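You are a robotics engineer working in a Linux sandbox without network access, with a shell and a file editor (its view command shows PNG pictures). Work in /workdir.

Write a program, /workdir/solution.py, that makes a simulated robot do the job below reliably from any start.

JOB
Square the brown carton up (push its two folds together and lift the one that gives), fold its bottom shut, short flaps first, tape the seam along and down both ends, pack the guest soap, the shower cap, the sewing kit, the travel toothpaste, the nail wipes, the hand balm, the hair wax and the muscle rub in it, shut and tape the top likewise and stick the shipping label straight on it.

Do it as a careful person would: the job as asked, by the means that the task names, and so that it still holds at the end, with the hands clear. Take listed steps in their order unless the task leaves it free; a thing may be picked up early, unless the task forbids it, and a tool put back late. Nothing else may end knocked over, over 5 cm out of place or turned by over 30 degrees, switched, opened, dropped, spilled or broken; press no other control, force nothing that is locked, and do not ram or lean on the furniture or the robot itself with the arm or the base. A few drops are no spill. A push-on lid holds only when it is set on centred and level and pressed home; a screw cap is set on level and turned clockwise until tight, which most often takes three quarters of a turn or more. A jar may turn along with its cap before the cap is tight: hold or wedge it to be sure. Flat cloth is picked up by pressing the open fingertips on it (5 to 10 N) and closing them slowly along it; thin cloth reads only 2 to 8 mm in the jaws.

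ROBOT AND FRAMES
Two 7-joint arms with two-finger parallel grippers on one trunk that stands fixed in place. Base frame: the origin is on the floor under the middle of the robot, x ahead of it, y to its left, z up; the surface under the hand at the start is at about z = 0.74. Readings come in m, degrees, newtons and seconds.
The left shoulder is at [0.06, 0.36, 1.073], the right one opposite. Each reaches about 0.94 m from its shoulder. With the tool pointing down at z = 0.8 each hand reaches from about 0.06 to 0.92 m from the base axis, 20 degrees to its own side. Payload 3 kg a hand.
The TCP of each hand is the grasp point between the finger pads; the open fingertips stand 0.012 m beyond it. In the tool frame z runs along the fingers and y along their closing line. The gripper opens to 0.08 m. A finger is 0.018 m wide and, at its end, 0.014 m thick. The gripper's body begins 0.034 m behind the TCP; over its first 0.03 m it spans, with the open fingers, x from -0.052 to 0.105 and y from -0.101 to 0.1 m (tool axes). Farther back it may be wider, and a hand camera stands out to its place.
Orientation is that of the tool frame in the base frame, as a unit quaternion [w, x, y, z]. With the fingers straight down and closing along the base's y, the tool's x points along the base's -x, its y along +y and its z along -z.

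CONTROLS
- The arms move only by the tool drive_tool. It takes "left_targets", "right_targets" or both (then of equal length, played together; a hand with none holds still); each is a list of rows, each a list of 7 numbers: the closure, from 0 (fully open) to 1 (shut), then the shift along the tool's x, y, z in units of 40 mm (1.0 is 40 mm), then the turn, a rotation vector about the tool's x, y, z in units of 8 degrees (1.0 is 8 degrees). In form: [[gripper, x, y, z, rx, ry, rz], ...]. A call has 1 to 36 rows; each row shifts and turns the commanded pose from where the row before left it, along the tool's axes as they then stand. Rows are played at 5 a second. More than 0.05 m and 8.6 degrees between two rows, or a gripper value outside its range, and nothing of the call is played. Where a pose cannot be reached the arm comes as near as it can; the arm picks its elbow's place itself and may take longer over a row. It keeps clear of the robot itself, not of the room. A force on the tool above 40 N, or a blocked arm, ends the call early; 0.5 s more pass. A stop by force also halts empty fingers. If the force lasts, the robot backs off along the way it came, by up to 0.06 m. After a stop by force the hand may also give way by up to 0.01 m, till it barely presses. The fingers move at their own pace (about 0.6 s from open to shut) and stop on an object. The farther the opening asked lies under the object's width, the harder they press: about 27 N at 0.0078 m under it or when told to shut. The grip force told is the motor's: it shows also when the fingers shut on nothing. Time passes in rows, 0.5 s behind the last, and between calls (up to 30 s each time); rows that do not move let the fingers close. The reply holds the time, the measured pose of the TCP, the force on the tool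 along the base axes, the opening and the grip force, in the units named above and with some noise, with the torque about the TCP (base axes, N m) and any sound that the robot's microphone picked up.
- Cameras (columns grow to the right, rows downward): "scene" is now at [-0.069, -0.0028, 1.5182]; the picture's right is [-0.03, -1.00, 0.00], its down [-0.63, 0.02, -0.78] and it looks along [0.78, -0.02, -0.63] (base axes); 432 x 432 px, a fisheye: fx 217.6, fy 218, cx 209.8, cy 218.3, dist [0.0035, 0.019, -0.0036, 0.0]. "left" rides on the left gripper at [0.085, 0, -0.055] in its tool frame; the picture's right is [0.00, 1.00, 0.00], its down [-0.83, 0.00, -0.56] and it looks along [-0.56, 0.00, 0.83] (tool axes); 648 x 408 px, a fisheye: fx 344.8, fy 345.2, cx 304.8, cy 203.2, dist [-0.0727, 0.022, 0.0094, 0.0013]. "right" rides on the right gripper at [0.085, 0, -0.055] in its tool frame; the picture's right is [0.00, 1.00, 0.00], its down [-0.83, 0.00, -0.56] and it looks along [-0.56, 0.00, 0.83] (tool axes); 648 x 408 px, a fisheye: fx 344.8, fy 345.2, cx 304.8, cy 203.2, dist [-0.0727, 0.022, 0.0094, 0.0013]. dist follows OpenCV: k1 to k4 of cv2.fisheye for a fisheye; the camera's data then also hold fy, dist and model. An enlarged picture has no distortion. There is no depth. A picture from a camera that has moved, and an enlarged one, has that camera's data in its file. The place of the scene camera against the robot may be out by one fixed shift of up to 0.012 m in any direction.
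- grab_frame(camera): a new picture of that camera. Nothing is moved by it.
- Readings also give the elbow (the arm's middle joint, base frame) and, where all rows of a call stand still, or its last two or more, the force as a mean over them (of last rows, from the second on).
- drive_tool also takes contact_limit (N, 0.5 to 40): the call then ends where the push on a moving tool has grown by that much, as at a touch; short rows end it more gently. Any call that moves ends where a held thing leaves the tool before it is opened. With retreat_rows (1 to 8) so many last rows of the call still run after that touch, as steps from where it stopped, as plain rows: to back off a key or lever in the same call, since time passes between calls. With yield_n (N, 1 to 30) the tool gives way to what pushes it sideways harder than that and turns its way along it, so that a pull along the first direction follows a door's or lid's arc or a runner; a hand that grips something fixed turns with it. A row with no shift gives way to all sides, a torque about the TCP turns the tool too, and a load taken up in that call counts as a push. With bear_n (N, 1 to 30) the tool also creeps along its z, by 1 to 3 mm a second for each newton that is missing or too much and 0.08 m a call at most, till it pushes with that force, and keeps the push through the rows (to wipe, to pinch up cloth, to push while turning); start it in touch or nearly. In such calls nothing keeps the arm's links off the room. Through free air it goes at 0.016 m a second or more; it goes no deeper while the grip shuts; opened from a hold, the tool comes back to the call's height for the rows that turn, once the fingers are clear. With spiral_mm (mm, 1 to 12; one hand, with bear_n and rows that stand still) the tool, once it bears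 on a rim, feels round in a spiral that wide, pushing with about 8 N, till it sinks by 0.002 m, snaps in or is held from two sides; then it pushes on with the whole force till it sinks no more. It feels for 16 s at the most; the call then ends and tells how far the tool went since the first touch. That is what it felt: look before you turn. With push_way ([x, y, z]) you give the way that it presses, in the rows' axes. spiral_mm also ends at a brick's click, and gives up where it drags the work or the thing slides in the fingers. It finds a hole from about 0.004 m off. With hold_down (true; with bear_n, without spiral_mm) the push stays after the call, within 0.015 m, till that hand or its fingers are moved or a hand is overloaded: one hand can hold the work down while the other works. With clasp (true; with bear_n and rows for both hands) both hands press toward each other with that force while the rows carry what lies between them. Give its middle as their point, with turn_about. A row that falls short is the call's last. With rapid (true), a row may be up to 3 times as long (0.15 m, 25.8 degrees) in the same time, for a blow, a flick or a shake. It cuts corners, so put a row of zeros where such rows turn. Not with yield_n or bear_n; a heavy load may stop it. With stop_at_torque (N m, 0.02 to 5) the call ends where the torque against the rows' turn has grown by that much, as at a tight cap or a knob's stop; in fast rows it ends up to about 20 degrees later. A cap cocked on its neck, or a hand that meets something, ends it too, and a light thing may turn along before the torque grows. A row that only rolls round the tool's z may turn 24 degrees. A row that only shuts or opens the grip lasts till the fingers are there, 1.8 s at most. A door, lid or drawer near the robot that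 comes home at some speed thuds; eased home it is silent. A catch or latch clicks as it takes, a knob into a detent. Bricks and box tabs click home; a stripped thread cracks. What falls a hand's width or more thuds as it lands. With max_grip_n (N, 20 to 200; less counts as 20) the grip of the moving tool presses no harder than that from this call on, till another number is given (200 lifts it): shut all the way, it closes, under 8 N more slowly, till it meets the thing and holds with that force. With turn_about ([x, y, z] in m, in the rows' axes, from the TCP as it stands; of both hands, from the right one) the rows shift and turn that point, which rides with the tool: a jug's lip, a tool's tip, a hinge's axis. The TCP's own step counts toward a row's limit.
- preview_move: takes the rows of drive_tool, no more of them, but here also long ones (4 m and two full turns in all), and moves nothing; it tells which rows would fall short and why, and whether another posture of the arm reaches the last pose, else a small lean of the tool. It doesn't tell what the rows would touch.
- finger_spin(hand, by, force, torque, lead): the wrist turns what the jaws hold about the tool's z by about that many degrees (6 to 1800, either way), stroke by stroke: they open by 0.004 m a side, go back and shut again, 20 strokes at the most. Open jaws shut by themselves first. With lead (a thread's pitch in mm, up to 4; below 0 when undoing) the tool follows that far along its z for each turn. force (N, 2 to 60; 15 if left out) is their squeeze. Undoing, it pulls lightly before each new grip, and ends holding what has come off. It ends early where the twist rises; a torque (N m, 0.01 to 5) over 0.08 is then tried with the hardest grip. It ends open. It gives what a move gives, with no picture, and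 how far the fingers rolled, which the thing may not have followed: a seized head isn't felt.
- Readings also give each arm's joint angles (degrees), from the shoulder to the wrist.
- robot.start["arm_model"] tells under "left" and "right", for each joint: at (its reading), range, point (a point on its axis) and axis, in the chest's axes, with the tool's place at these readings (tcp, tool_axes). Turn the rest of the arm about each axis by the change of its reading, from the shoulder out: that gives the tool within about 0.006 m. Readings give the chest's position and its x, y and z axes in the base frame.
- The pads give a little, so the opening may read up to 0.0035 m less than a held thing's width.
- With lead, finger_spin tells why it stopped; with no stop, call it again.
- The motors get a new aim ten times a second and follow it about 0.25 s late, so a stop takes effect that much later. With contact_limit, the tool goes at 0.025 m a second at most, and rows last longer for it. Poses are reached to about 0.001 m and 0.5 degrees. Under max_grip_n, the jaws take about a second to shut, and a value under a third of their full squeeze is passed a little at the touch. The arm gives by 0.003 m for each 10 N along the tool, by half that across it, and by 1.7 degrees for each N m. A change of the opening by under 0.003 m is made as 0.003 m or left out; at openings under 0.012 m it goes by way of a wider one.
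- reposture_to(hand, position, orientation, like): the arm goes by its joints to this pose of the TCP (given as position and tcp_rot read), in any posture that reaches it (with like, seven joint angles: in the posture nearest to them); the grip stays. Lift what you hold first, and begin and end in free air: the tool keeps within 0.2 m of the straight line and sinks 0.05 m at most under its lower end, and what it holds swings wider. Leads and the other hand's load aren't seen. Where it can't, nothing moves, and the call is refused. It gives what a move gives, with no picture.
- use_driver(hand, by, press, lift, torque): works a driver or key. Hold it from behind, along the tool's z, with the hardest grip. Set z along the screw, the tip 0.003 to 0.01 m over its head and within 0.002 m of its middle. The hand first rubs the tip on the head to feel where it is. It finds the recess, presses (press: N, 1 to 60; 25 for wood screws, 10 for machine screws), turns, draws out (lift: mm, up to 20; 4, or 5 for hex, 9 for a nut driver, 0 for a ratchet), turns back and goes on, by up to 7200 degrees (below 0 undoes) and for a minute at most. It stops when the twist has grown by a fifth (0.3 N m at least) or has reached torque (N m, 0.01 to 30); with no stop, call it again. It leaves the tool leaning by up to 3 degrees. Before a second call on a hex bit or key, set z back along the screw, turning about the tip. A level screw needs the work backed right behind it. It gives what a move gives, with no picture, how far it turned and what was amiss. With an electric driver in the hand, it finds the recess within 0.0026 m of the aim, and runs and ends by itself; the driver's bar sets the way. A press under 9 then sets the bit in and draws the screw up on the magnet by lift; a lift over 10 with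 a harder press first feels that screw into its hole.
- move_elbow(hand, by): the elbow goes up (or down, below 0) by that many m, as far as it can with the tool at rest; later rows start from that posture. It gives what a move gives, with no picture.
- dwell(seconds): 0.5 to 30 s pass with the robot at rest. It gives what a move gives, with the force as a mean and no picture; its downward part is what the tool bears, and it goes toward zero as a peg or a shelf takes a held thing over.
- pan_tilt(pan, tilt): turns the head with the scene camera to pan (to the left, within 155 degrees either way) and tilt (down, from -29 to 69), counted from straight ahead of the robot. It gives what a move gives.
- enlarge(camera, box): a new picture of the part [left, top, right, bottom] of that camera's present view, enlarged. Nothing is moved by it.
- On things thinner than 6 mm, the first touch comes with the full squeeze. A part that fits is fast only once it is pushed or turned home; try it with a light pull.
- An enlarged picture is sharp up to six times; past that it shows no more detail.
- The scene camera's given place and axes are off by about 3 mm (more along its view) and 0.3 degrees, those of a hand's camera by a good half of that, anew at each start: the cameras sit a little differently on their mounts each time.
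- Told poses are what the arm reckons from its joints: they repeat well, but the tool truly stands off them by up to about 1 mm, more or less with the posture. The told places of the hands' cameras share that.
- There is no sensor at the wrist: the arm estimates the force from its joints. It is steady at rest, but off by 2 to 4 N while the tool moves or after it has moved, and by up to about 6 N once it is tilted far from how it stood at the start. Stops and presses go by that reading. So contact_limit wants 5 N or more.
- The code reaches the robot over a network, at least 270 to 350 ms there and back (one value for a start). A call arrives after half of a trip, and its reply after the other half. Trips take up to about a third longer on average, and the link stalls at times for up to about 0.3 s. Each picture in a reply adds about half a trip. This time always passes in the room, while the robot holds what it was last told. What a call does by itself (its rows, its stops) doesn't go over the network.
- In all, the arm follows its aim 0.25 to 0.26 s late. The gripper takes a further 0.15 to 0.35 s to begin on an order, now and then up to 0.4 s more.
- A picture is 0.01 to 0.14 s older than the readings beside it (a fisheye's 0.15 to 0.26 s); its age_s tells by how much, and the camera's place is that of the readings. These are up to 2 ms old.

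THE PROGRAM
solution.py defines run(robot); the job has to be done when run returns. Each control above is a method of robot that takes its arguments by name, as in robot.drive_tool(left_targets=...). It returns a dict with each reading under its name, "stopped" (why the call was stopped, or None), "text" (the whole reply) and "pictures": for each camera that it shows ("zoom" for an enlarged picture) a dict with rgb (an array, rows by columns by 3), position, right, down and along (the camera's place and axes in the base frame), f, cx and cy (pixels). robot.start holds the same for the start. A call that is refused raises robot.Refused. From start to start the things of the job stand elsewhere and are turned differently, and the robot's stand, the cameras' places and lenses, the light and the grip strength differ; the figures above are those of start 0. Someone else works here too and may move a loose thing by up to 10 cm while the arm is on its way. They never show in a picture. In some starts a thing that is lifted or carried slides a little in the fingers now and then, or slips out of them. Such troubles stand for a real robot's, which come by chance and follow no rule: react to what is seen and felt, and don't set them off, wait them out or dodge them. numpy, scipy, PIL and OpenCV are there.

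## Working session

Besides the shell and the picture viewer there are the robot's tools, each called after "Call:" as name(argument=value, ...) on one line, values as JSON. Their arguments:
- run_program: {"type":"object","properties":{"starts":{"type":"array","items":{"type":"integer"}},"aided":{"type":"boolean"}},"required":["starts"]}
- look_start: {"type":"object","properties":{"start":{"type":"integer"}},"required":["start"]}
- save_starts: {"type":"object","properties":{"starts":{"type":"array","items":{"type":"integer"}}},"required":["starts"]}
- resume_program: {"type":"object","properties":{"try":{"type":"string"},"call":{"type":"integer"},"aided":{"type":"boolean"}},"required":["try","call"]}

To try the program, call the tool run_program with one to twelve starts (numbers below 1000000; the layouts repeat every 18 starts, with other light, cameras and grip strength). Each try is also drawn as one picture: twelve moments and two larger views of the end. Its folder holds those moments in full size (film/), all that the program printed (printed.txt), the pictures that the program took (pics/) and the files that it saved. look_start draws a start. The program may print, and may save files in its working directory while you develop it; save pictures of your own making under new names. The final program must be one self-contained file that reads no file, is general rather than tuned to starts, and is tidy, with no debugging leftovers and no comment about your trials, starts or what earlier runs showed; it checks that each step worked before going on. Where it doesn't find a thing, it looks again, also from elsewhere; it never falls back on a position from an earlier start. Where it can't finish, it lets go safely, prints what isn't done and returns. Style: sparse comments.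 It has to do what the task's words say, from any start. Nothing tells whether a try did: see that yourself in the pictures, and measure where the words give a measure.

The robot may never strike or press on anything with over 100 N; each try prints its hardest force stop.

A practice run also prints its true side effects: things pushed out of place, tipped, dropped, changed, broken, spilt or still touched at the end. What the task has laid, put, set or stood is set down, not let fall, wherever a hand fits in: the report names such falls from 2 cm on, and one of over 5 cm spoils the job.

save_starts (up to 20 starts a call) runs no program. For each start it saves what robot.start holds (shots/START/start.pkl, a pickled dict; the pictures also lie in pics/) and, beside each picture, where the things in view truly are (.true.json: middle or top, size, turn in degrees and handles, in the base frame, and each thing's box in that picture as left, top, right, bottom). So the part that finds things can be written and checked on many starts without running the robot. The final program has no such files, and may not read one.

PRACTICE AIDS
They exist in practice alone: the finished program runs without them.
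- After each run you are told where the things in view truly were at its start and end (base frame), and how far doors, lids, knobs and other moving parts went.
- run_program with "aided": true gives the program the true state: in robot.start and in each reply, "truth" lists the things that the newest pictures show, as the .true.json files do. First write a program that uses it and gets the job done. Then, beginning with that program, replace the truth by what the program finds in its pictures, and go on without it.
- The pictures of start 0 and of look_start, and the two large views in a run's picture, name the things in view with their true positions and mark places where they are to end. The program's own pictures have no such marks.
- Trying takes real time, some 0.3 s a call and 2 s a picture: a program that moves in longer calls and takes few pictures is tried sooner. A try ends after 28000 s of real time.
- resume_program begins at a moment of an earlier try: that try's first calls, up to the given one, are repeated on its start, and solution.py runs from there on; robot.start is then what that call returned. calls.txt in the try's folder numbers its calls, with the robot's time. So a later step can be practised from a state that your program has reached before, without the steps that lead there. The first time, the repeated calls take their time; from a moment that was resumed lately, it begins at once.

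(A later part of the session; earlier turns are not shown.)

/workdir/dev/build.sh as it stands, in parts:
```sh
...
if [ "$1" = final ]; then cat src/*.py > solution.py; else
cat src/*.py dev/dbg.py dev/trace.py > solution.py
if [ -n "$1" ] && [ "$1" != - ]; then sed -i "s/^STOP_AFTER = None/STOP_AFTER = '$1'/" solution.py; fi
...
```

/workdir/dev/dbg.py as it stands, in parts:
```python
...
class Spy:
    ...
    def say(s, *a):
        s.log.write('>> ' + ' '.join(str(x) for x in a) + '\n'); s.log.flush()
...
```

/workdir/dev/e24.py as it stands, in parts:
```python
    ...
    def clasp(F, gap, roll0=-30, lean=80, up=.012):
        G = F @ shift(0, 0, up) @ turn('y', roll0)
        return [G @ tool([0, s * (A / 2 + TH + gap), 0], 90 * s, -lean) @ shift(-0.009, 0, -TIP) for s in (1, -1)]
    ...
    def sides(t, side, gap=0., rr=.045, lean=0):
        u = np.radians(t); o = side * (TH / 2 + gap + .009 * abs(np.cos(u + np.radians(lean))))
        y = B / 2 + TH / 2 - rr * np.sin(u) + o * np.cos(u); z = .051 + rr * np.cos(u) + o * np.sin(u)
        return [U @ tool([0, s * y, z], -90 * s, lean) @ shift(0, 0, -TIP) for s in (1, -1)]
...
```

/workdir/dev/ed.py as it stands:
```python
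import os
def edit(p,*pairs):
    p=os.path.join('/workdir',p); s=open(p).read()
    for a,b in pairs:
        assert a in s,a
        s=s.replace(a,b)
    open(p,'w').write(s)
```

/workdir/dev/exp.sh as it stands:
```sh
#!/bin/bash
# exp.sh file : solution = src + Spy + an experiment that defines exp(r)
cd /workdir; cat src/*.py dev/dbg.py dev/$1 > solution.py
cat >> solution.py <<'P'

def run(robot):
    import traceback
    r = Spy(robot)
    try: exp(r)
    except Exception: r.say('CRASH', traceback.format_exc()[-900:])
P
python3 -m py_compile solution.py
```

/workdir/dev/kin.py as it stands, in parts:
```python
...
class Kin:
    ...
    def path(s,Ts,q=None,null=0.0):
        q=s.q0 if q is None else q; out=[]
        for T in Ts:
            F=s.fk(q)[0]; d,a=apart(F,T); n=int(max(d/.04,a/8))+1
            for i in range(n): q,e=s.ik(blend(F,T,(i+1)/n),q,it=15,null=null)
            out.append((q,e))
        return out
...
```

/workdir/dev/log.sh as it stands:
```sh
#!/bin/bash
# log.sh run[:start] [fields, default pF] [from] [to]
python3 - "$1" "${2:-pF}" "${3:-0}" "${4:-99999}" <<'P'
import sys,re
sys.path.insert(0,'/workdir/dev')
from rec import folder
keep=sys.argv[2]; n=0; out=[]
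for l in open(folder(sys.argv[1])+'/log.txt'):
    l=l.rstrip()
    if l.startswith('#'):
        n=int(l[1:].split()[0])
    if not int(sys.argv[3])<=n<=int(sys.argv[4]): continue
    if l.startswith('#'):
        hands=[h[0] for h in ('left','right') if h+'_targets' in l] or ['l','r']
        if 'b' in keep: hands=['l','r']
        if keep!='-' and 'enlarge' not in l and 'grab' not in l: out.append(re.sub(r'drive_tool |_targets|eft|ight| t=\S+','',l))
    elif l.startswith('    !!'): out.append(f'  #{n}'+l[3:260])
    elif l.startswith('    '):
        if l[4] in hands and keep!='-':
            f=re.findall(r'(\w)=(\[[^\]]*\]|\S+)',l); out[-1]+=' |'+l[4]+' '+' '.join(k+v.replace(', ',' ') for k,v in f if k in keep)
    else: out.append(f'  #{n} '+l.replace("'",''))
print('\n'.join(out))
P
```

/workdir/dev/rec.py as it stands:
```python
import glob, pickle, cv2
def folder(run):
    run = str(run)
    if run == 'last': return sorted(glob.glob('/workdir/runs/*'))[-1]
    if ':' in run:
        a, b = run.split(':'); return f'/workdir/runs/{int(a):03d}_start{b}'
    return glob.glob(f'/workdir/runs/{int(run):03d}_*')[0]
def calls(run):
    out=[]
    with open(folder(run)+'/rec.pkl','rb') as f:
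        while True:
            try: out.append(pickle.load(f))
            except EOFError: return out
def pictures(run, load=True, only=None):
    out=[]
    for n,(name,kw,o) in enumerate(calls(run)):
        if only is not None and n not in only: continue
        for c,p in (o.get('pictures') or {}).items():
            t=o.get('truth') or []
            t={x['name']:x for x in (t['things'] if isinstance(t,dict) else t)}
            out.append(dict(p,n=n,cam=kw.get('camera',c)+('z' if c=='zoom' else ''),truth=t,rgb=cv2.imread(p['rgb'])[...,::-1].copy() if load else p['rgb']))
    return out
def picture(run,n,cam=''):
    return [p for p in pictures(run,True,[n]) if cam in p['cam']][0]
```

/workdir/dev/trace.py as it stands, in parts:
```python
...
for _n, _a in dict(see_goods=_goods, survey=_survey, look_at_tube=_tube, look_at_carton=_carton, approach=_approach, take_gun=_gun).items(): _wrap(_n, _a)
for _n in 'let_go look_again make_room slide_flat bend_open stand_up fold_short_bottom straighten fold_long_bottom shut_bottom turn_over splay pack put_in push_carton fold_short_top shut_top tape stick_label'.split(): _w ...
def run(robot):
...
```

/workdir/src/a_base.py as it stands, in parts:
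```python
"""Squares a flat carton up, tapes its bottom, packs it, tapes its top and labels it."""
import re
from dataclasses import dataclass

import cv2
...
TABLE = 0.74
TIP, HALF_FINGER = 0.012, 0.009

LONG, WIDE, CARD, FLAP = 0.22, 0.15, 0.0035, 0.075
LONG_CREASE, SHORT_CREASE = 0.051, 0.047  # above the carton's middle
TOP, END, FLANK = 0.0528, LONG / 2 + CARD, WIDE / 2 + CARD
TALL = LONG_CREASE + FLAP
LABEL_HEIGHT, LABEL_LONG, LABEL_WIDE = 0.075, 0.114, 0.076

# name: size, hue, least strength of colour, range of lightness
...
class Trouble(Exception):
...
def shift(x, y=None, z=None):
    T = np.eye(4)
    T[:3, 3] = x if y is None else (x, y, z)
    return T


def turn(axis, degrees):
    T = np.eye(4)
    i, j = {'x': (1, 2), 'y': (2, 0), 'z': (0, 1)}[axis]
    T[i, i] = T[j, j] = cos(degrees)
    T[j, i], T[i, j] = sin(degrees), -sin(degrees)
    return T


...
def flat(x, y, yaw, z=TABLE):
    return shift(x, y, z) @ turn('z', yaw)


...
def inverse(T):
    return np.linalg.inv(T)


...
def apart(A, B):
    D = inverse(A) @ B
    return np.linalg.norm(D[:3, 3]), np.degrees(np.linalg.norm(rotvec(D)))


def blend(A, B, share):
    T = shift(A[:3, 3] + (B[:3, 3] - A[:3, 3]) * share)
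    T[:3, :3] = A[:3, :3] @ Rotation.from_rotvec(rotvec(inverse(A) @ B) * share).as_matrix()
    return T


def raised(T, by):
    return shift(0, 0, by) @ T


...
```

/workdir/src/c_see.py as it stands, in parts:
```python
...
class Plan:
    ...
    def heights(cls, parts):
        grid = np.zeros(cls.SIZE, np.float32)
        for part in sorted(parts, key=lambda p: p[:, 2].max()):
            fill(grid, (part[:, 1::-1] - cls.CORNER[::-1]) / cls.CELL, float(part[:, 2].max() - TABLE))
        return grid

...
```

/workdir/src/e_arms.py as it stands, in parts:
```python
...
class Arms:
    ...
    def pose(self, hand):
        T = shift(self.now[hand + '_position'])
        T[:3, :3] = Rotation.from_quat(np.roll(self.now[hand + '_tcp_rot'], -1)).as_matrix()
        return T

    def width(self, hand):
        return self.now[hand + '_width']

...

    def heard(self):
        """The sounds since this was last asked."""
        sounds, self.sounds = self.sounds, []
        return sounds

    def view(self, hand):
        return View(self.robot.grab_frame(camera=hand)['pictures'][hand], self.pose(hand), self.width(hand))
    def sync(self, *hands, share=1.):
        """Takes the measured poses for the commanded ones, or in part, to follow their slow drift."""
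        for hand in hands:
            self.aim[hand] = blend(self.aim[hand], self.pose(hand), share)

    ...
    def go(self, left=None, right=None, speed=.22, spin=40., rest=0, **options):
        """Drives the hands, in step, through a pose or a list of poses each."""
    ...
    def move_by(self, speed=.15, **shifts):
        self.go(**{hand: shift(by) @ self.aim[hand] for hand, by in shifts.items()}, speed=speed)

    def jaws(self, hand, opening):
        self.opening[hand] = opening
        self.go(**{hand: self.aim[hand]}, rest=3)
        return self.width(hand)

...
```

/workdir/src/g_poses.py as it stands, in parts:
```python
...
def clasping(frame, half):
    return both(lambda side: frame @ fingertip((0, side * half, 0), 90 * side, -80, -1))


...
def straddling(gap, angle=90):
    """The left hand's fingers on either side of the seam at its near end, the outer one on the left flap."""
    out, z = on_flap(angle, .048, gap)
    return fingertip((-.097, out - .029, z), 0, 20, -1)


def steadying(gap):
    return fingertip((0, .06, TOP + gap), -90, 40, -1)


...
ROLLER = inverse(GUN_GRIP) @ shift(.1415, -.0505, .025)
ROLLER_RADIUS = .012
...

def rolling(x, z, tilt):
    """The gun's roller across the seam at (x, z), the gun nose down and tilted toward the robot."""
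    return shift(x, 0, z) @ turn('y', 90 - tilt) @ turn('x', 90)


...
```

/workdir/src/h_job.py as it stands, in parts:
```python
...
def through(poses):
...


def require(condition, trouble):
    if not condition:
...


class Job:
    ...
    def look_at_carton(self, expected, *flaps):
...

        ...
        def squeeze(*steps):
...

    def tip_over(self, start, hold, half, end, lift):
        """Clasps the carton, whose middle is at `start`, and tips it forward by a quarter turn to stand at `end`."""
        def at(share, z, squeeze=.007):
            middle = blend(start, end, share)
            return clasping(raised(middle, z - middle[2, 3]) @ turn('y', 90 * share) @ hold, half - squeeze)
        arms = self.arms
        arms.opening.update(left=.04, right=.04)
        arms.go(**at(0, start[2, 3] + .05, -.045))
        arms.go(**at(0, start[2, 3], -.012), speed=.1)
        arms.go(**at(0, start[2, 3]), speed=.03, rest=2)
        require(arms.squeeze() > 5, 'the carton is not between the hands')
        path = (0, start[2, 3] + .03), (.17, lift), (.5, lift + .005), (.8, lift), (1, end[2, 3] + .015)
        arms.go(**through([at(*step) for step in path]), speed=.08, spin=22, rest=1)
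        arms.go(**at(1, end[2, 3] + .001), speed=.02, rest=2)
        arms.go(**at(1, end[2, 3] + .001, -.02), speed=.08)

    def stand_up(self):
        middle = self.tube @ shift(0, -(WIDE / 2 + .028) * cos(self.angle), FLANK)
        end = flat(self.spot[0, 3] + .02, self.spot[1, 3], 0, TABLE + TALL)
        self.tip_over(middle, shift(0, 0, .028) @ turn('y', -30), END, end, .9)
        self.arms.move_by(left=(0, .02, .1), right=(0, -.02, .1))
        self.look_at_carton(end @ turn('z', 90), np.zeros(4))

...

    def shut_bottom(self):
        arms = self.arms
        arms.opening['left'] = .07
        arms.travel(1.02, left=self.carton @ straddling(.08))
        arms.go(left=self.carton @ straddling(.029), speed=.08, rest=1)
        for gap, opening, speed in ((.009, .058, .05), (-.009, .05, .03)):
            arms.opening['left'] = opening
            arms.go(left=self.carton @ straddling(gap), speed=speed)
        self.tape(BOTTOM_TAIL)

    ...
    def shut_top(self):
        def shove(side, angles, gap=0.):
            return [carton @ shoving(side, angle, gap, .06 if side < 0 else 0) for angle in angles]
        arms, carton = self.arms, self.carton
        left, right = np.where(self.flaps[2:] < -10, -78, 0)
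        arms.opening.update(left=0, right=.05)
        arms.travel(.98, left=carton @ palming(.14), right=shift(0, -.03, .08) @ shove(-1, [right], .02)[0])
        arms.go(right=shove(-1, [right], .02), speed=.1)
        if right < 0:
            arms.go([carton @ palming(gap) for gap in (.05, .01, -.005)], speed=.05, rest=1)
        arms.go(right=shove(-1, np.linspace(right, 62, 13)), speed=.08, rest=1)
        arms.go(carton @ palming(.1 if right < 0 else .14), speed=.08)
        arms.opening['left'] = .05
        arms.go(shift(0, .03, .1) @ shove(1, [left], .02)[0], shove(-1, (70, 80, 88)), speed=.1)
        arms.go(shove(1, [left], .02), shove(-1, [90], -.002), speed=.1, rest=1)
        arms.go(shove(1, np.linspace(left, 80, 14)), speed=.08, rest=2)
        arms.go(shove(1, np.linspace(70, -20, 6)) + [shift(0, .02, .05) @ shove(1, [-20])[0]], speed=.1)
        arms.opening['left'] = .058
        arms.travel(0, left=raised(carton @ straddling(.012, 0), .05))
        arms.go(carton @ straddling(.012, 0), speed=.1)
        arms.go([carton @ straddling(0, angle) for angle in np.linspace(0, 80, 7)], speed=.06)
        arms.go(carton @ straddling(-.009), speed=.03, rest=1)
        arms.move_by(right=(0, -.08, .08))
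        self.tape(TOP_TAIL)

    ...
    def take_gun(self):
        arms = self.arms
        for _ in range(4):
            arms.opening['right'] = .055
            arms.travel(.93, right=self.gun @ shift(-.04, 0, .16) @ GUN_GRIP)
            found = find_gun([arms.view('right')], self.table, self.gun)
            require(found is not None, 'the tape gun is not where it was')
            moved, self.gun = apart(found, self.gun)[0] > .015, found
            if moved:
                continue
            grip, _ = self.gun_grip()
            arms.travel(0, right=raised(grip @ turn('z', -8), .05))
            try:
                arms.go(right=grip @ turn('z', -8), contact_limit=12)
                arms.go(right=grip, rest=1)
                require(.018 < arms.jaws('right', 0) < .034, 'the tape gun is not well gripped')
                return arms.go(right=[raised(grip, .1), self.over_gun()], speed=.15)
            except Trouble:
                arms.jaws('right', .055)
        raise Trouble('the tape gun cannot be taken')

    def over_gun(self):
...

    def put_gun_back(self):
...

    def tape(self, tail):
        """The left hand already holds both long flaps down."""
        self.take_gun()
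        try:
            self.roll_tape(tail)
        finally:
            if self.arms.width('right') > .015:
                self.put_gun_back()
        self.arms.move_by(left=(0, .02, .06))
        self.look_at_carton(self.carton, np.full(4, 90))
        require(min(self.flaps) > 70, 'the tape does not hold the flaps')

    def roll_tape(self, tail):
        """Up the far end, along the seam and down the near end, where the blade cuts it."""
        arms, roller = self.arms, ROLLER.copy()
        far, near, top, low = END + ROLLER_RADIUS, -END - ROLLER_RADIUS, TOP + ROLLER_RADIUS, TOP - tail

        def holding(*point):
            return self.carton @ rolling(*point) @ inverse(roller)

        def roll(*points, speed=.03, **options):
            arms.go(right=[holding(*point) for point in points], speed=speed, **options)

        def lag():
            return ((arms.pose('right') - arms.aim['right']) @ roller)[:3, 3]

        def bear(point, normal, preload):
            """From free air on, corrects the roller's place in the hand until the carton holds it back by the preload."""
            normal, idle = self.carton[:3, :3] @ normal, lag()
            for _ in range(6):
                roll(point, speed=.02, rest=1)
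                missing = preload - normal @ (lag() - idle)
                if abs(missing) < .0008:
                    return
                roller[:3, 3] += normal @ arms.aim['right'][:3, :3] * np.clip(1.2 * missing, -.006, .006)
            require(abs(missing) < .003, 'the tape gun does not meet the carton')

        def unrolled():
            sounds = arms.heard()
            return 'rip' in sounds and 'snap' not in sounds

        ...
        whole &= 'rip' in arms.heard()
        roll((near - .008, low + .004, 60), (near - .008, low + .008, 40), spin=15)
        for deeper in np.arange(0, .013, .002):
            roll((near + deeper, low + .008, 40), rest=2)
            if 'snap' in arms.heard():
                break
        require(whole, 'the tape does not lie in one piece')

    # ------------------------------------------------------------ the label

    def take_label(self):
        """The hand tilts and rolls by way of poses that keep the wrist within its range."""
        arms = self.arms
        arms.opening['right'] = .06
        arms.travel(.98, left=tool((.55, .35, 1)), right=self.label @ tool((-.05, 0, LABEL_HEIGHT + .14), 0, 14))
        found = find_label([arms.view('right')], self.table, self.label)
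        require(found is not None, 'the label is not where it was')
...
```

```bash
cd /workdir
cat > dev/x11.py <<'E'
def exp(r):
    a=Arms(r); a.opening.update(left=.05,right=0)
    C=flat(.64,.0035,.1,TABLE+TALL); near=-END-ROLLER_RADIUS; top=TOP+ROLLER_RADIUS
    roller=inverse(a.aim['right'])@C@rolling(.005-END,top-.001,10)
    r.say(roller[:3,3]-ROLLER[:3,3]); roller=ROLLER
    def roll(*pts,**k): a.go(right=[C@rolling(*p)@inverse(roller) for p in pts],**k)
    def look(tag):
        o=r.grab_frame(camera='right'); g=r.fresh.get('red tape gun'); r.say(tag,g and {k:g[k] for k in g if k in('centre','yaw','tilt')},np.round(((a.pose('right')-a.aim['right'])@roller)[:3,3]*1e3,1))
    look(0)
    roll((-.006 - END, top + .002, 30), (near - .004, TOP + .004, 60), (near - .004, TOP - .013, 76),speed=.03,spin=20,rest=1); look('free')
    for d in (.006,.009,.011,.013):
        roll((near+d,TOP-.013,76),speed=.02,rest=1); look(d)
    roll((near+.013,TOP-.034,76),speed=.02); roll((near+.013,TOP-.052,76),speed=.02,rest=1); look('down')
    roll((near-.008,TOP-.052,76),speed=.02,rest=1)
    a.move_by(right=(-.005,0,-.073)); 
E
dev/exp.sh x11.py
```

```text
(no output)
```

Call:
resume_program(try="067_start37", call=181, aided=true)

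```text
start 37: the program ran to its end; ended at 420 s after 17 calls; force stops 0; side effects: parcel front bottom is still touched; parcel gun is still touched; picture: runs/072_start37/film.png
truly, at the start (base frame, m): brown carton middle [0.693, -0.145, 0.742], turned -102.0 degrees; guest soap middle [0.783, 0.245, 0.753], turned 73.0 degrees; brown carton inside top [0.649, -0.136, 0.818], turned -102.0 degrees; shower cap middle [0.918, 0.187, 0.752], turned 21.0 degrees; sewing kit middle [0.901, -0.077, 0.751], turned 90.0 degrees; travel toothpaste middle [0.854, 0.038, 0.753], turned -40.0 degrees; nail wipes middle [0.757, 0.091, 0.755], turned 106.0 degrees; hand balm middle [0.657, 0.27, 0.758], turned 173.0 degrees; hair wax middle [0.552, 0.036, 0.758], turned -171.0 degrees; muscle rub middle [0.639, 0.138, 0.758], turned 149.0 degrees; shipping label middle [0.772, -0.654, 0.815], turned -67.0 degrees; brown carton back bottom flap middle [0.576, -0.274, 0.751], turned to 0.0 degrees (shut 90.0, open 0.0); brown carton right bottom flap middle [0.572, -0.309, 0.744], turned to -0.0 degrees (shut 90.0, open 0.0); brown carton back wall middle [0.663, -0.292, 0.751], turned to 178.0 degrees (shut 90.0, open 0.0); brown carton front bottom flap middle [0.606, -0.127, 0.742], turned to 0.0 degrees (shut 90.0, open 0.0); brown carton back top flap middle [0.75, -0.31, 0.751], turned to 0.0 degrees (shut 90.0, open 0.0)
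truly, at the end (base frame, m): brown carton middle [0.646, 0.081, 0.866], turned -179.0 degrees; guest soap middle [0.788, 0.236, 0.753], turned 90.0 degrees; brown carton inside top [0.648, 0.004, 0.911], turned -179.0 degrees; shower cap middle [0.751, 0.314, 0.752], turned -120.0 degrees; travel toothpaste middle [0.813, 0.413, 0.753], turned 0.0 degrees; nail wipes middle [0.839, 0.324, 0.755], turned 119.0 degrees; hand balm middle [0.676, 0.337, 0.758], turned -175.0 degrees; hair wax middle [0.578, 0.273, 0.758], turned -150.0 degrees; muscle rub middle [0.602, 0.349, 0.758], turned 179.0 degrees; shipping label middle [0.772, -0.654, 0.815], turned -67.0 degrees; brown carton front bottom flap middle [0.647, 0.043, 0.917], turned to 90.3 degrees (shut 90.0, open 0.0); red tape gun middle [0.373, -0.005, 0.876], turned -4.0 degrees; brown carton right bottom flap middle [0.571, 0.001, 0.913], turned to 90.0 degrees (shut 90.0, open 0.0); brown carton left bottom flap middle [0.719, 0.007, 0.913], turned to 90.0 degrees (shut 90.0, open 0.0); brown carton back bottom flap middle [0.643, -0.035, 0.917], turned to 90.1 degrees (shut 90.0, open 0.0); brown carton right wall middle [0.533, 0.001, 0.866], turned to 87.5 degrees (shut 90.0, open 0.0)
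truly, parts that move: brown carton back bottom flap turns from 90 (shut) to 0 (open) degrees: 0 at the start, 0 to 90.3 on the way, 90.1 at the end; brown carton right bottom flap turns from 90 (shut) to 0 (open) degrees: -0 at the start, -0 to 164.2 on the way, 90 at the end; brown carton back wall turns from 90 (shut) to 0 (open) degrees: 178 at the start, 45 to 178 on the way, 92.6 at the end; brown carton front bottom flap turns from 90 (shut) to 0 (open) degrees: 0 at the start, -1 to 90.3 on the way, 90.3 at the end; brown carton back top flap turns from 90 (shut) to 0 (open) degrees: 0 at the start, 0 to 0 on the way, 0 at the end; brown carton left wall turns from 90 (shut) to 0 (open) degrees: 2 at the start, 2 to 135 on the way, 87.4 at the end; brown carton left bottom flap turns from 90 (shut) to 0 (open) degrees: 0 at the start, 0 to 165.1 on the way, 90 at the end; brown carton left top flap turns from 90 (shut) to 0 (open) degrees: 0 at the start, 0 to 0 on the way, 0 at the end
```

```bash
cd /workdir; dev/log.sh 72 pFMwq | cut -c1-200 | grep -v enl
```

```text
  #0 >> [-0.0015 -0.0002 -0.0002]
  #1 >> 0 {centre: [0.557, 0.002, 1.079], yaw: 4.0, tilt: 89} [0. 0. 0.]
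#2 r=36 |r p[0.3562 0.0013 1.0221] F[-0.8 -0.8 -1.1] M[-0.32 0.53 0.27] w0.0272 q[32.2 -18.2 13.6 160.8 148.9 47.4 -60.5]
#3 r=9 |r p[0.3369 0.0008 0.9811] F[1.2 0.6 -0.7] M[-0.39 0.68 0.42] w0.0272 q[30.8 -11.7 16.0 165.3 157.5 60.3 -80.2]
  #4 >> free {centre: [0.384, 0.001, 0.988], yaw: 0.0, tilt: 83} [-2.4 -0.8 -3.4]
#5 r=4 |r p[0.3452 0.0007 0.9801] F[-11.6 -1.8 -1.1] M[-0.32 1.01 0.05] w0.0272 q[30.1 -10.6 15.4 164.2 155.5 60.1 -78.9]
  #6 >> 0.006 {centre: [0.392, -0.004, 0.986], yaw: -4.0, tilt: 87} [-5.3 -0.4 -6.9]
#7 r=2 |r p[0.3481 0.0008 0.9802] F[-12.6 -0.6 -2.6] M[-0.21 0.94 -0.07] w0.0274 q[29.9 -10.4 15.2 163.8 155.1 59.9 -78.7]
  #8 >> 0.009 {centre: [0.395, -0.004, 0.986], yaw: -4.0, tilt: 87} [-5.5 -0.3 -7.1]
#9 r=2 |r p[0.3498 0.0008 0.9799] F[-12.7 -0.1 -3.2] M[-0.1 0.93 -0.1] w0.0278 q[29.7 -10.1 15.1 163.6 154.7 60.0 -78.6]
  #10 >> 0.011 {centre: [0.397, -0.004, 0.985], yaw: -4.0, tilt: 88} [-6.  -0.1 -7.8]
#11 r=2 |r p[0.3514 0.0004 0.9805] F[-13.0 -0.3 -3.8] M[0.0 0.99 -0.12] w0.0281 q[29.6 -10.1 15.0 163.5 154.4 59.9 -78.4]
  #12 >> 0.013 {centre: [0.398, -0.004, 0.985], yaw: -4.0, tilt: 88} [-6.3 -0.3 -7. ]
#13 r=6 |r p[0.3515 0.0006 0.959] F[-7.6 -0.8 0.5] M[-0.38 0.97 0.25] w0.0283 q[28.9 -5.3 14.8 163.3 154.9 63.6 -81.7]
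#14 r=6 |r p[0.3516 0.0011 0.9408] F[-6.7 -1.5 -1.5] M[-0.11 1.01 0.3] w0.0283 q[28.4 -1.2 14.6 162.8 155.0 66.4 -84.1]
  #15 >> down {centre: [0.398, -0.004, 0.945], yaw: -5.0, tilt: 88} [-5.9 -0.3 -7.3]
#16 r=7 |r p[0.3331 0.0012 0.9417] F[-1.8 -1.7 -1.4] M[-0.16 0.48 0.13] w0.0279 q[29.8 -3.0 16.0 165.2 158.3 67.3 -85.6]
#17 r=3 |r p[0.3272 0.0001 0.869] F[-2.0 0.3 -2.3] M[-0.31 0.5 0.03] w0.0272 q[28.4 14.9 14.3 162.4 156.7 79.3 -95.0]
  #17 !! heard: snap
```

```bash
cd /workdir; cat > dev/x11.py <<'E'
def exp(r):
    a=Arms(r); a.opening.update(left=.05,right=0)
    C=flat(.64,.0035,.1,TABLE+TALL); near=-END-ROLLER_RADIUS; top=TOP+ROLLER_RADIUS
    roller=ROLLER; y=0
    def roll(*pts,**k): a.go(right=[C@shift(0,y,0)@rolling(*p)@inverse(roller) for p in pts],**k)
    def look(tag):
        o=r.grab_frame(camera='right'); g=r.fresh.get('red tape gun'); r.say(tag,g and {k:g[k] for k in g if k in('centre','yaw','tilt')},np.round(((a.pose('right')-a.aim['right'])@roller)[:3,3]*1e3,1))
    look(0)
    roll((-.006 - END, top + .002, 30), (near - .004, TOP + .004, 60), (near - .004, TOP - .013, 72),speed=.03,spin=20,rest=1); look('free')
    for y in (-.008,0,.008,.016):
        roll((near-.004,TOP-.013,72),speed=.02); roll((near+.009,TOP-.013,72),speed=.02,rest=1); look(y)
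        roll((near+.009,TOP-.022,72),speed=.02); roll((near-.004,TOP-.022,72),speed=.02)
E
dev/exp.sh x11.py
```

```text
(no output)
```

Call:
resume_program(try="067_start37", call=181, aided=true)

```text
start 37: the program ran to its end; ended at 432 s after 24 calls; force stops 0; side effects: parcel front bottom is still touched; parcel gun is still touched; picture: runs/073_start37/film.png
truly, at the start (base frame, m): brown carton middle [0.693, -0.145, 0.742], turned -102.0 degrees; guest soap middle [0.783, 0.245, 0.753], turned 73.0 degrees; brown carton inside top [0.649, -0.136, 0.818], turned -102.0 degrees; shower cap middle [0.918, 0.187, 0.752], turned 21.0 degrees; sewing kit middle [0.901, -0.077, 0.751], turned 90.0 degrees; travel toothpaste middle [0.854, 0.038, 0.753], turned -40.0 degrees; nail wipes middle [0.757, 0.091, 0.755], turned 106.0 degrees; hand balm middle [0.657, 0.27, 0.758], turned 173.0 degrees; hair wax middle [0.552, 0.036, 0.758], turned -171.0 degrees; muscle rub middle [0.639, 0.138, 0.758], turned 149.0 degrees; shipping label middle [0.772, -0.654, 0.815], turned -67.0 degrees; brown carton back bottom flap middle [0.576, -0.274, 0.751], turned to 0.0 degrees (shut 90.0, open 0.0); brown carton right bottom flap middle [0.572, -0.309, 0.744], turned to -0.0 degrees (shut 90.0, open 0.0); brown carton back wall middle [0.663, -0.292, 0.751], turned to 178.0 degrees (shut 90.0, open 0.0); brown carton front bottom flap middle [0.606, -0.127, 0.742], turned to 0.0 degrees (shut 90.0, open 0.0); brown carton back top flap middle [0.75, -0.31, 0.751], turned to 0.0 degrees (shut 90.0, open 0.0)
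truly, at the end (base frame, m): brown carton middle [0.646, 0.08, 0.866], turned -179.0 degrees; guest soap middle [0.788, 0.236, 0.753], turned 90.0 degrees; brown carton inside top [0.647, 0.004, 0.911], turned -179.0 degrees; shower cap middle [0.751, 0.314, 0.752], turned -120.0 degrees; travel toothpaste middle [0.813, 0.413, 0.753], turned 0.0 degrees; nail wipes middle [0.839, 0.324, 0.755], turned 119.0 degrees; hand balm middle [0.676, 0.337, 0.758], turned -175.0 degrees; hair wax middle [0.578, 0.273, 0.758], turned -150.0 degrees; muscle rub middle [0.602, 0.349, 0.758], turned 179.0 degrees; brown carton front bottom flap middle [0.646, 0.042, 0.917], turned to 90.3 degrees (shut 90.0, open 0.0); red tape gun middle [0.39, 0.012, 0.987], turned -4.0 degrees; brown carton right bottom flap middle [0.57, 0.001, 0.913], turned to 90.0 degrees (shut 90.0, open 0.0); brown carton back bottom flap middle [0.641, -0.035, 0.917], turned to 90.1 degrees (shut 90.0, open 0.0); brown carton right wall middle [0.532, 0.002, 0.866], turned to 87.5 degrees (shut 90.0, open 0.0); brown carton front top flap middle [0.646, 0.079, 0.778], turned to 1.1 degrees (shut 90.0, open 0.0); brown carton right top flap middle [0.532, 0.002, 0.781], turned to -0.0 degrees (shut 90.0, open 0.0)
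truly, parts that move: brown carton back bottom flap turns from 90 (shut) to 0 (open) degrees: 0 at the start, 0 to 90.3 on the way, 90.1 at the end; brown carton right bottom flap turns from 90 (shut) to 0 (open) degrees: -0 at the start, -0 to 90.1 on the way, 90 at the end; brown carton back wall turns from 90 (shut) to 0 (open) degrees: 178 at the start, 92.6 to 178 on the way, 92.6 at the end; brown carton front bottom flap turns from 90 (shut) to 0 (open) degrees: 0 at the start, 0 to 90.3 on the way, 90.3 at the end; brown carton back top flap turns from 90 (shut) to 0 (open) degrees: 0 at the start, 0 to 0 on the way, 0 at the end; brown carton left bottom flap turns from 90 (shut) to 0 (open) degrees: 90 at the start, 90 to 90 on the way, 90 at the end; brown carton right wall turns from 90 (shut) to 0 (open) degrees: 87.4 at the start, 87.4 to 87.5 on the way, 87.5 at the end; brown carton front top flap turns from 90 (shut) to 0 (open) degrees: 0.4 at the start, 0.3 to 1.2 on the way, 1.1 at the end
```

```bash
cd /workdir; dev/log.sh 73 pFMw | cut -c1-200 | grep -v enl
```

```text
  #1 >> 0 {centre: [0.557, 0.002, 1.079], yaw: 4.0, tilt: 89} [0. 0. 0.]
#2 r=36 |r p[0.3571 0.0007 1.0227] F[-0.6 -0.3 -1.9] M[-0.32 0.55 0.23] w0.0272
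#3 r=7 |r p[0.3432 0.0014 0.9928] F[-0.3 -0.9 -2.3] M[-0.24 0.47 0.45] w0.0272
  #4 >> free {centre: [0.391, 0.001, 0.997], yaw: 0.0, tilt: 83} [-2.6 -0.8 -4.6]
#5 r=3 |r p[0.3436 -0.0071 0.9927] F[-2.4 -1.1 -0.5] M[-0.46 0.65 0.19] w0.0272
#6 r=5 |r p[0.3546 -0.0074 0.9923] F[-10.8 -0.2 -2.1] M[-0.19 1.19 0.16] w0.0278
  #7 >> -0.008 {centre: [0.402, -0.012, 0.994], yaw: -4.0, tilt: 87} [-5.4 -0.9 -7.1]
#8 r=3 |r p[0.3545 -0.0071 0.9832] F[-8.7 -0.3 -2.3] M[-0.15 0.98 0.32] w0.0278
#9 r=4 |r p[0.3439 -0.0068 0.9842] F[1.0 -1.6 -0.1] M[-0.25 0.68 0.4] w0.0277
#10 r=4 |r p[0.3436 0.0011 0.9932] F[-1.5 -0.9 -1.6] M[-0.3 0.46 0.14] w0.0276
#11 r=5 |r p[0.3542 0.001 0.9917] F[-10.4 -0.2 -0.8] M[-0.31 1.07 0.08] w0.0276
  #12 >> 0 {centre: [0.401, -0.004, 0.994], yaw: -4.0, tilt: 87} [-5.5 -0.5 -7.2]
#13 r=3 |r p[0.3543 0.0013 0.9834] F[-9.0 -1.1 -1.5] M[-0.1 0.84 0.28] w0.0277
#14 r=4 |r p[0.3436 0.0006 0.9836] F[-1.3 -0.6 -0.8] M[-0.32 0.6 0.14] w0.0276
#15 r=4 |r p[0.3435 0.0093 0.9934] F[-1.0 -1.1 -2.6] M[-0.31 0.44 0.07] w0.0276
#16 r=5 |r p[0.3542 0.0084 0.9924] F[-10.5 -0.5 -1.1] M[-0.25 1.05 -0.02] w0.0276
  #16 !! heard: rip
  #17 >> 0.008 {centre: [0.401, 0.003, 0.994], yaw: -4.0, tilt: 87} [-5.5 -1.1 -6.5]
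#18 r=3 |r p[0.3546 0.0085 0.9838] F[-8.7 -0.8 0.9] M[-0.42 1.16 0.2] w0.0276
  #18 !! heard: rip
#19 r=4 |r p[0.3434 0.009 0.9844] F[-0.6 -2.3 -4.4] M[0.05 0.47 0.25] w0.0275
#20 r=4 |r p[0.3437 0.0164 0.993] F[-3.2 -1.1 -3.2] M[-0.14 0.4 -0.12] w0.0275
#21 r=5 |r p[0.3541 0.0168 0.9927] F[-10.3 0.5 -2.4] M[-0.28 1.01 0.05] w0.0275
  #21 !! heard: rip
  #22 >> 0.016 {centre: [0.401, 0.012, 0.995], yaw: -4.0, tilt: 87} [-5.4 -0.7 -5.9]
#23 r=3 |r p[0.3542 0.0174 0.9833] F[-7.7 -1.2 -0.7] M[-0.35 0.97 0.22] w0.0275
  #23 !! heard: rip
#24 r=4 |r p[0.3436 0.0167 0.9845] F[-1.7 0.1 -3.2] M[-0.13 0.57 0.17] w0.0275
```

```bash
cd /workdir
python3 - <<'E'
import sys,re; sys.path.insert(0,'/workdir/dev')
from ed import edit
s=open('/workdir/src/h_job.py').read()
a=s.index("    def tape(self, tail):"); b=s.index("    # ------------------------------------------------------------ the label")
s=s[:a]+'''    def tape(self, tail):
        """The left hand already holds both long flaps down; a stop of the right one eases that push."""
        arms = self.arms
        push = arms.now['left_force'][2]
        self.take_gun()
        if (lost := push - arms.now['left_force'][2]) > 5:
            arms.move_by(speed=.02, left=(0, 0, -lost * GIVE))
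        try:
            self.roll_tape(tail)
        finally:
            if arms.width('right') > .015:
                self.put_gun_back()
        arms.move_by(left=(0, .02, .06))
        self.look_at_carton(self.carton, np.full(4, 90))
        require(min(self.flaps) > 70, 'the tape does not hold the flaps')

    def roll_tape(self, tail):
        """Up the far end, along the seam and down the near end, where the blade cuts it."""
        arms, roller = self.arms, ROLLER.copy()
        far, near, top, low = END + ROLLER_RADIUS, -END - ROLLER_RADIUS, TOP + ROLLER_RADIUS, TOP - tail
        skew = OUT_OF_SQUARE if self.height == TOP else -OUT_OF_SQUARE

        def holding(x, z, tilt):
            return self.carton @ rolling(x, z, tilt, skew * tilt / 70) @ inverse(roller)

        def roll(*points, speed=.03, **options):
            """Tells whether tape was heard coming off the roll."""
            before = arms.sounds.count('rip')
            arms.go(right=[holding(*point) for point in points], speed=speed, **options)
            return arms.sounds.count('rip') > before

        def lag(normal):
            return self.carton[:3, :3] @ normal @ ((arms.pose('right') - arms.aim['right']) @ roller)[:3, 3]

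        def correct(direction, by):
            roller[:3, 3] += self.carton[:3, :3] @ direction @ arms.aim['right'][:3, :3] * by

        def bear(point, normal, preload):
            """From free air on, corrects the roller's place in the hand until the carton holds it back by the preload."""
            idle, runs = lag(normal), False
            for _ in range(6):
                runs |= roll(point, speed=.02, rest=1)
                missing = preload - lag(normal) + idle
                if abs(missing) < .0008:
                    return runs
                correct(normal, np.clip(1.2 * missing, -.006, .006))
            require(abs(missing) < .002, 'the tape gun does not meet the carton')
            return runs

        def start_on_end(clear, pressed, heights, tilt, preload):
            """Where no tape runs, the gun has swung in the jaws, and the seam is sought to either side."""
            for aside in (-.009, .018, 0):
                roll((clear, heights[0], tilt), speed=.1, rest=1)
                runs = bear((pressed, heights[0], tilt), (np.sign(clear), 0, 0), preload)
                if roll((pressed, heights[1], tilt), speed=.02) or runs:
                    return
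                roll((clear, heights[1], tilt))
                correct((0, 1, 0), aside)
            raise Trouble('the tape does not stick to an end of the carton')

        above = holding(far + .013, TOP + .05, 0)
        arms.go(right=[shift(0, -.15, 0) @ above, above], rest=1)
        arms.sync('right', share=.5)
        arms.sounds.clear()
        start_on_end(far + .013, far - .015, (low, low + .012), 0, .01)
        whole = roll((far - .015, TOP - .006, 0), (far - .012, top, 0), (END - .006, top + .004, 0), (END - .014, top + .004, 0), speed=.02, rest=1)
        bear((END - .014, top - .005, 0), (0, 0, 1), .0042)
        roll((END - .04, top - .005, 0))
        arms.go([self.carton @ straddling(.014), self.carton @ steadying(.012)], rest=2)
        arms.sync('left')
        arms.go(self.carton @ steadying(-.0065), speed=.03)
        whole &= roll((0, top - .005, 5), (.005 - END, top - .005, 10), speed=.04)
        roll((-.006 - END, top + .002, 30), (near - .004, TOP + .004, 60), (near - .005, TOP - .006, 70), spin=20)
        start_on_end(near - .005, near + .007, (TOP - .013, low + .022), 70, .0035)
        whole &= 'snap' not in arms.sounds
        whole &= roll((near + .007, low + .004, 70), speed=.02, rest=1)
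        roll((near - .008, low + .004, 70), (near - .008, low + .008, 40), spin=18)
        for deeper in np.arange(0, .015, .002):
            roll((near + deeper, low + .008, 40), rest=2)
            if 'snap' in arms.sounds:
                break
        require(whole, 'the tape does not lie in one piece')

'''+s[b:]
a=s.index("    def tip_over("); b=s.index("    def stand_up(self):")
s=s[:a]+'''    def clasp(self, path, hold, half):
        """Takes the carton between both hands at `hold`, and carries its middle along the path."""
        def at(middle, squeeze=.007):
            return clasping(middle @ hold, half - squeeze)
        arms, (start, *between, end) = self.arms, path
        arms.opening.update(left=.04, right=.04)
        arms.go(**at(raised(start, .05), -.045))
        arms.go(**at(start, -.012), speed=.1)
        arms.go(**at(start), speed=.03, rest=2)
        require(arms.squeeze() > 5, 'the carton is not between the hands')
        arms.go(**through([at(middle) for middle in between]), speed=.08, spin=22, rest=1)
        arms.go(**at(raised(end, .001)), speed=.02, rest=2)
        arms.go(**at(raised(end, .001), -.02), speed=.08)

    def tip_over(self, start, hold, half, end, lift):
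        """Tips the carton, whose middle is at `start`, forward by a quarter turn to stand at `end`."""
        def at(share, z):
            middle = blend(start, end, share)
            return raised(middle, z - middle[2, 3]) @ turn('y', 90 * share)
        first, last = start[2, 3], end[2, 3]
        steps = (0, first), (0, first + .03), (.17, lift), (.5, lift + .005), (.8, lift), (1, last + .015), (1, last)
        self.clasp([at(*step) for step in steps], hold, half)

    def recentre(self):
        """Brings the carton back to its spot if it was pushed off it, unless spread flaps cover its sides."""
        goal = raised(self.spot, self.height)
        distance, angle = apart(self.carton, goal)
        if (distance > .015 or angle > 7) and min(self.flaps) > -10:
            self.clasp([self.carton, raised(self.carton, .006), raised(goal, .006), goal], shift(0, 0, .03), FLANK)
            self.arms.move_by(left=(0, .04, .1), right=(0, -.04, .1))
            self.look_at_carton(goal, self.flaps)

'''+s[b:]
open('/workdir/src/h_job.py','w').write(s)
edit('src/h_job.py',
("    def shut_bottom(self):\n        arms = self.arms\n","    def shut_bottom(self):\n        arms = self.arms\n        self.recentre()\n"),
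("        arms, carton = self.arms, self.carton\n        left, right = np.where","        self.recentre()\n        arms, carton = self.arms, self.carton\n        left, right = np.where"),
("                return arms.go(right=[raised(grip, .1), self.over_gun()], speed=.15)\n",
 "                arms.go(right=[raised(grip, .1), self.over_gun()], speed=.15)\n                self.held = 'right', grip\n                return\n"),
("        arms.jaws('right', .055)\n        arms.go(right=[home @","        arms.jaws('right', .055)\n        self.held = None\n        arms.go(right=[home @"),
("        arms.jaws('right', 0)\n        arms.go(right=[found @ shift(-.01","        with suppress(Trouble):\n            arms.jaws('right', 0)\n        arms.go(right=[found @ shift(-.01"))
edit('src/a_base.py',("import re\n","import re\nfrom contextlib import suppress\n"),
("TIP, HALF_FINGER = 0.012, 0.009\n","TIP, HALF_FINGER = 0.012, 0.009\nGIVE = 0.0003  # of the arm, for each newton along the tool\n"),
("TALL = LONG_CREASE + FLAP\n","TALL = LONG_CREASE + FLAP\nOUT_OF_SQUARE = 2.5  # degrees that the walls spring back against the folded flaps\n"))
edit('src/e_arms.py',('''    def heard(self):
        """The sounds since this was last asked."""
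        sounds, self.sounds = self.sounds, []
        return sounds

''',''))
edit('src/g_poses.py',('''def rolling(x, z, tilt):
    """The gun's roller across the seam at (x, z), the gun nose down and tilted toward the robot."""
    return shift(x, 0, z) @ turn('y', 90 - tilt) @ turn('x', 90)''','''def rolling(x, z, tilt, yaw):
    """The gun's roller across the seam at (x, z), the gun nose down and tilted toward the robot."""
    return flat(x, 0, yaw, z) @ turn('y', 90 - tilt) @ turn('x', 90)'''))
edit('dev/trace.py',("push_carton fold","push_carton recentre fold"))
E
dev/build.sh; dev/notes.sh 067_start39 | grep -A12 -m1 'put_in sewing' | cut -c1-200; dev/log.sh 67:39 pFw 218 226
```

```text
#219 == put_in sewing kit t=491.0
#224 at sewing kit right lean 5 (-0.4 0.2 0.6)
#225 TROUBLE in put_in the sewing kit is not well gripped
TROUBLE in put_in the sewing kit is not well gripped
#225 == let_go t=505.8
#227 == look_again t=509.2
#233 goods  kit(2.0 -0.2 0.0)0.9 aste(0.2 1.0 0.2)0.9 ipes(-1.5 -1.0 0.4)0.8 balm(-0.7 0.5 0.0)0.9  wax(-1.2 0.2 0.0)0.9  rub(1.5 1.0 0.0)0.8
#237 carton [ 0.6435 -0.003 ] 0.4 (1.0 0.0 0.4) z=0.792 [ 15.  -2. -73. -75.] true {f: -72, b: -74, l: 0}
#237 == pack t=525.1
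#237 == put_in travel toothpaste t=525.1
#242 at travel toothpaste left lean 0 (0.4 0.2 0.2)
#249 == put_in nail wipes t=551.9
#253 at nail wipes left lean 0 (-1.0 0.1 0.0)
#218 l=4 |l p[0.6971 -0.0247 0.8135] F[-1.2 -0.3 2.0] w0.05
#219 l=5 |l p[0.6962 -0.0253 0.9595] F[0.8 -1.8 -0.4] w0.05
  #219 >> == put_in sewing kit t=491.0
#220 l=14 |l p[0.5002 0.4506 1.0492] F[-1.5 -1.3 0.8] w0.05
#221 r=18 |r p[0.7748 -0.7043 0.8255] F[1.1 1.8 -2.4] w0.0657
#223 r=4 |r p[0.7744 -0.7052 0.7955] F[1.2 0.2 -0.8] w0.0657
#224 r=1 contact_limit=12 |r p[0.7747 -0.7051 0.7665] F[1.8 -1.0 0.5] w0.0657
  #224 >> at sewing kit right lean 5 (-0.4 0.2 0.6)
#225 r=4 |r p[0.7744 -0.7053 0.7657] F[1.9 0.1 0.1] w0.0
  #225 >> TROUBLE in put_in the sewing kit is not well gripped
  #225 >> == let_go t=505.8
#226 l=1 r=1 |l p[0.5004 0.4499 1.0597] F[0.2 -1.4 0.7] w0.05 |r p[0.7742 -0.7051 0.7748] F[0.9 0.2 -0.4] w0.0
```

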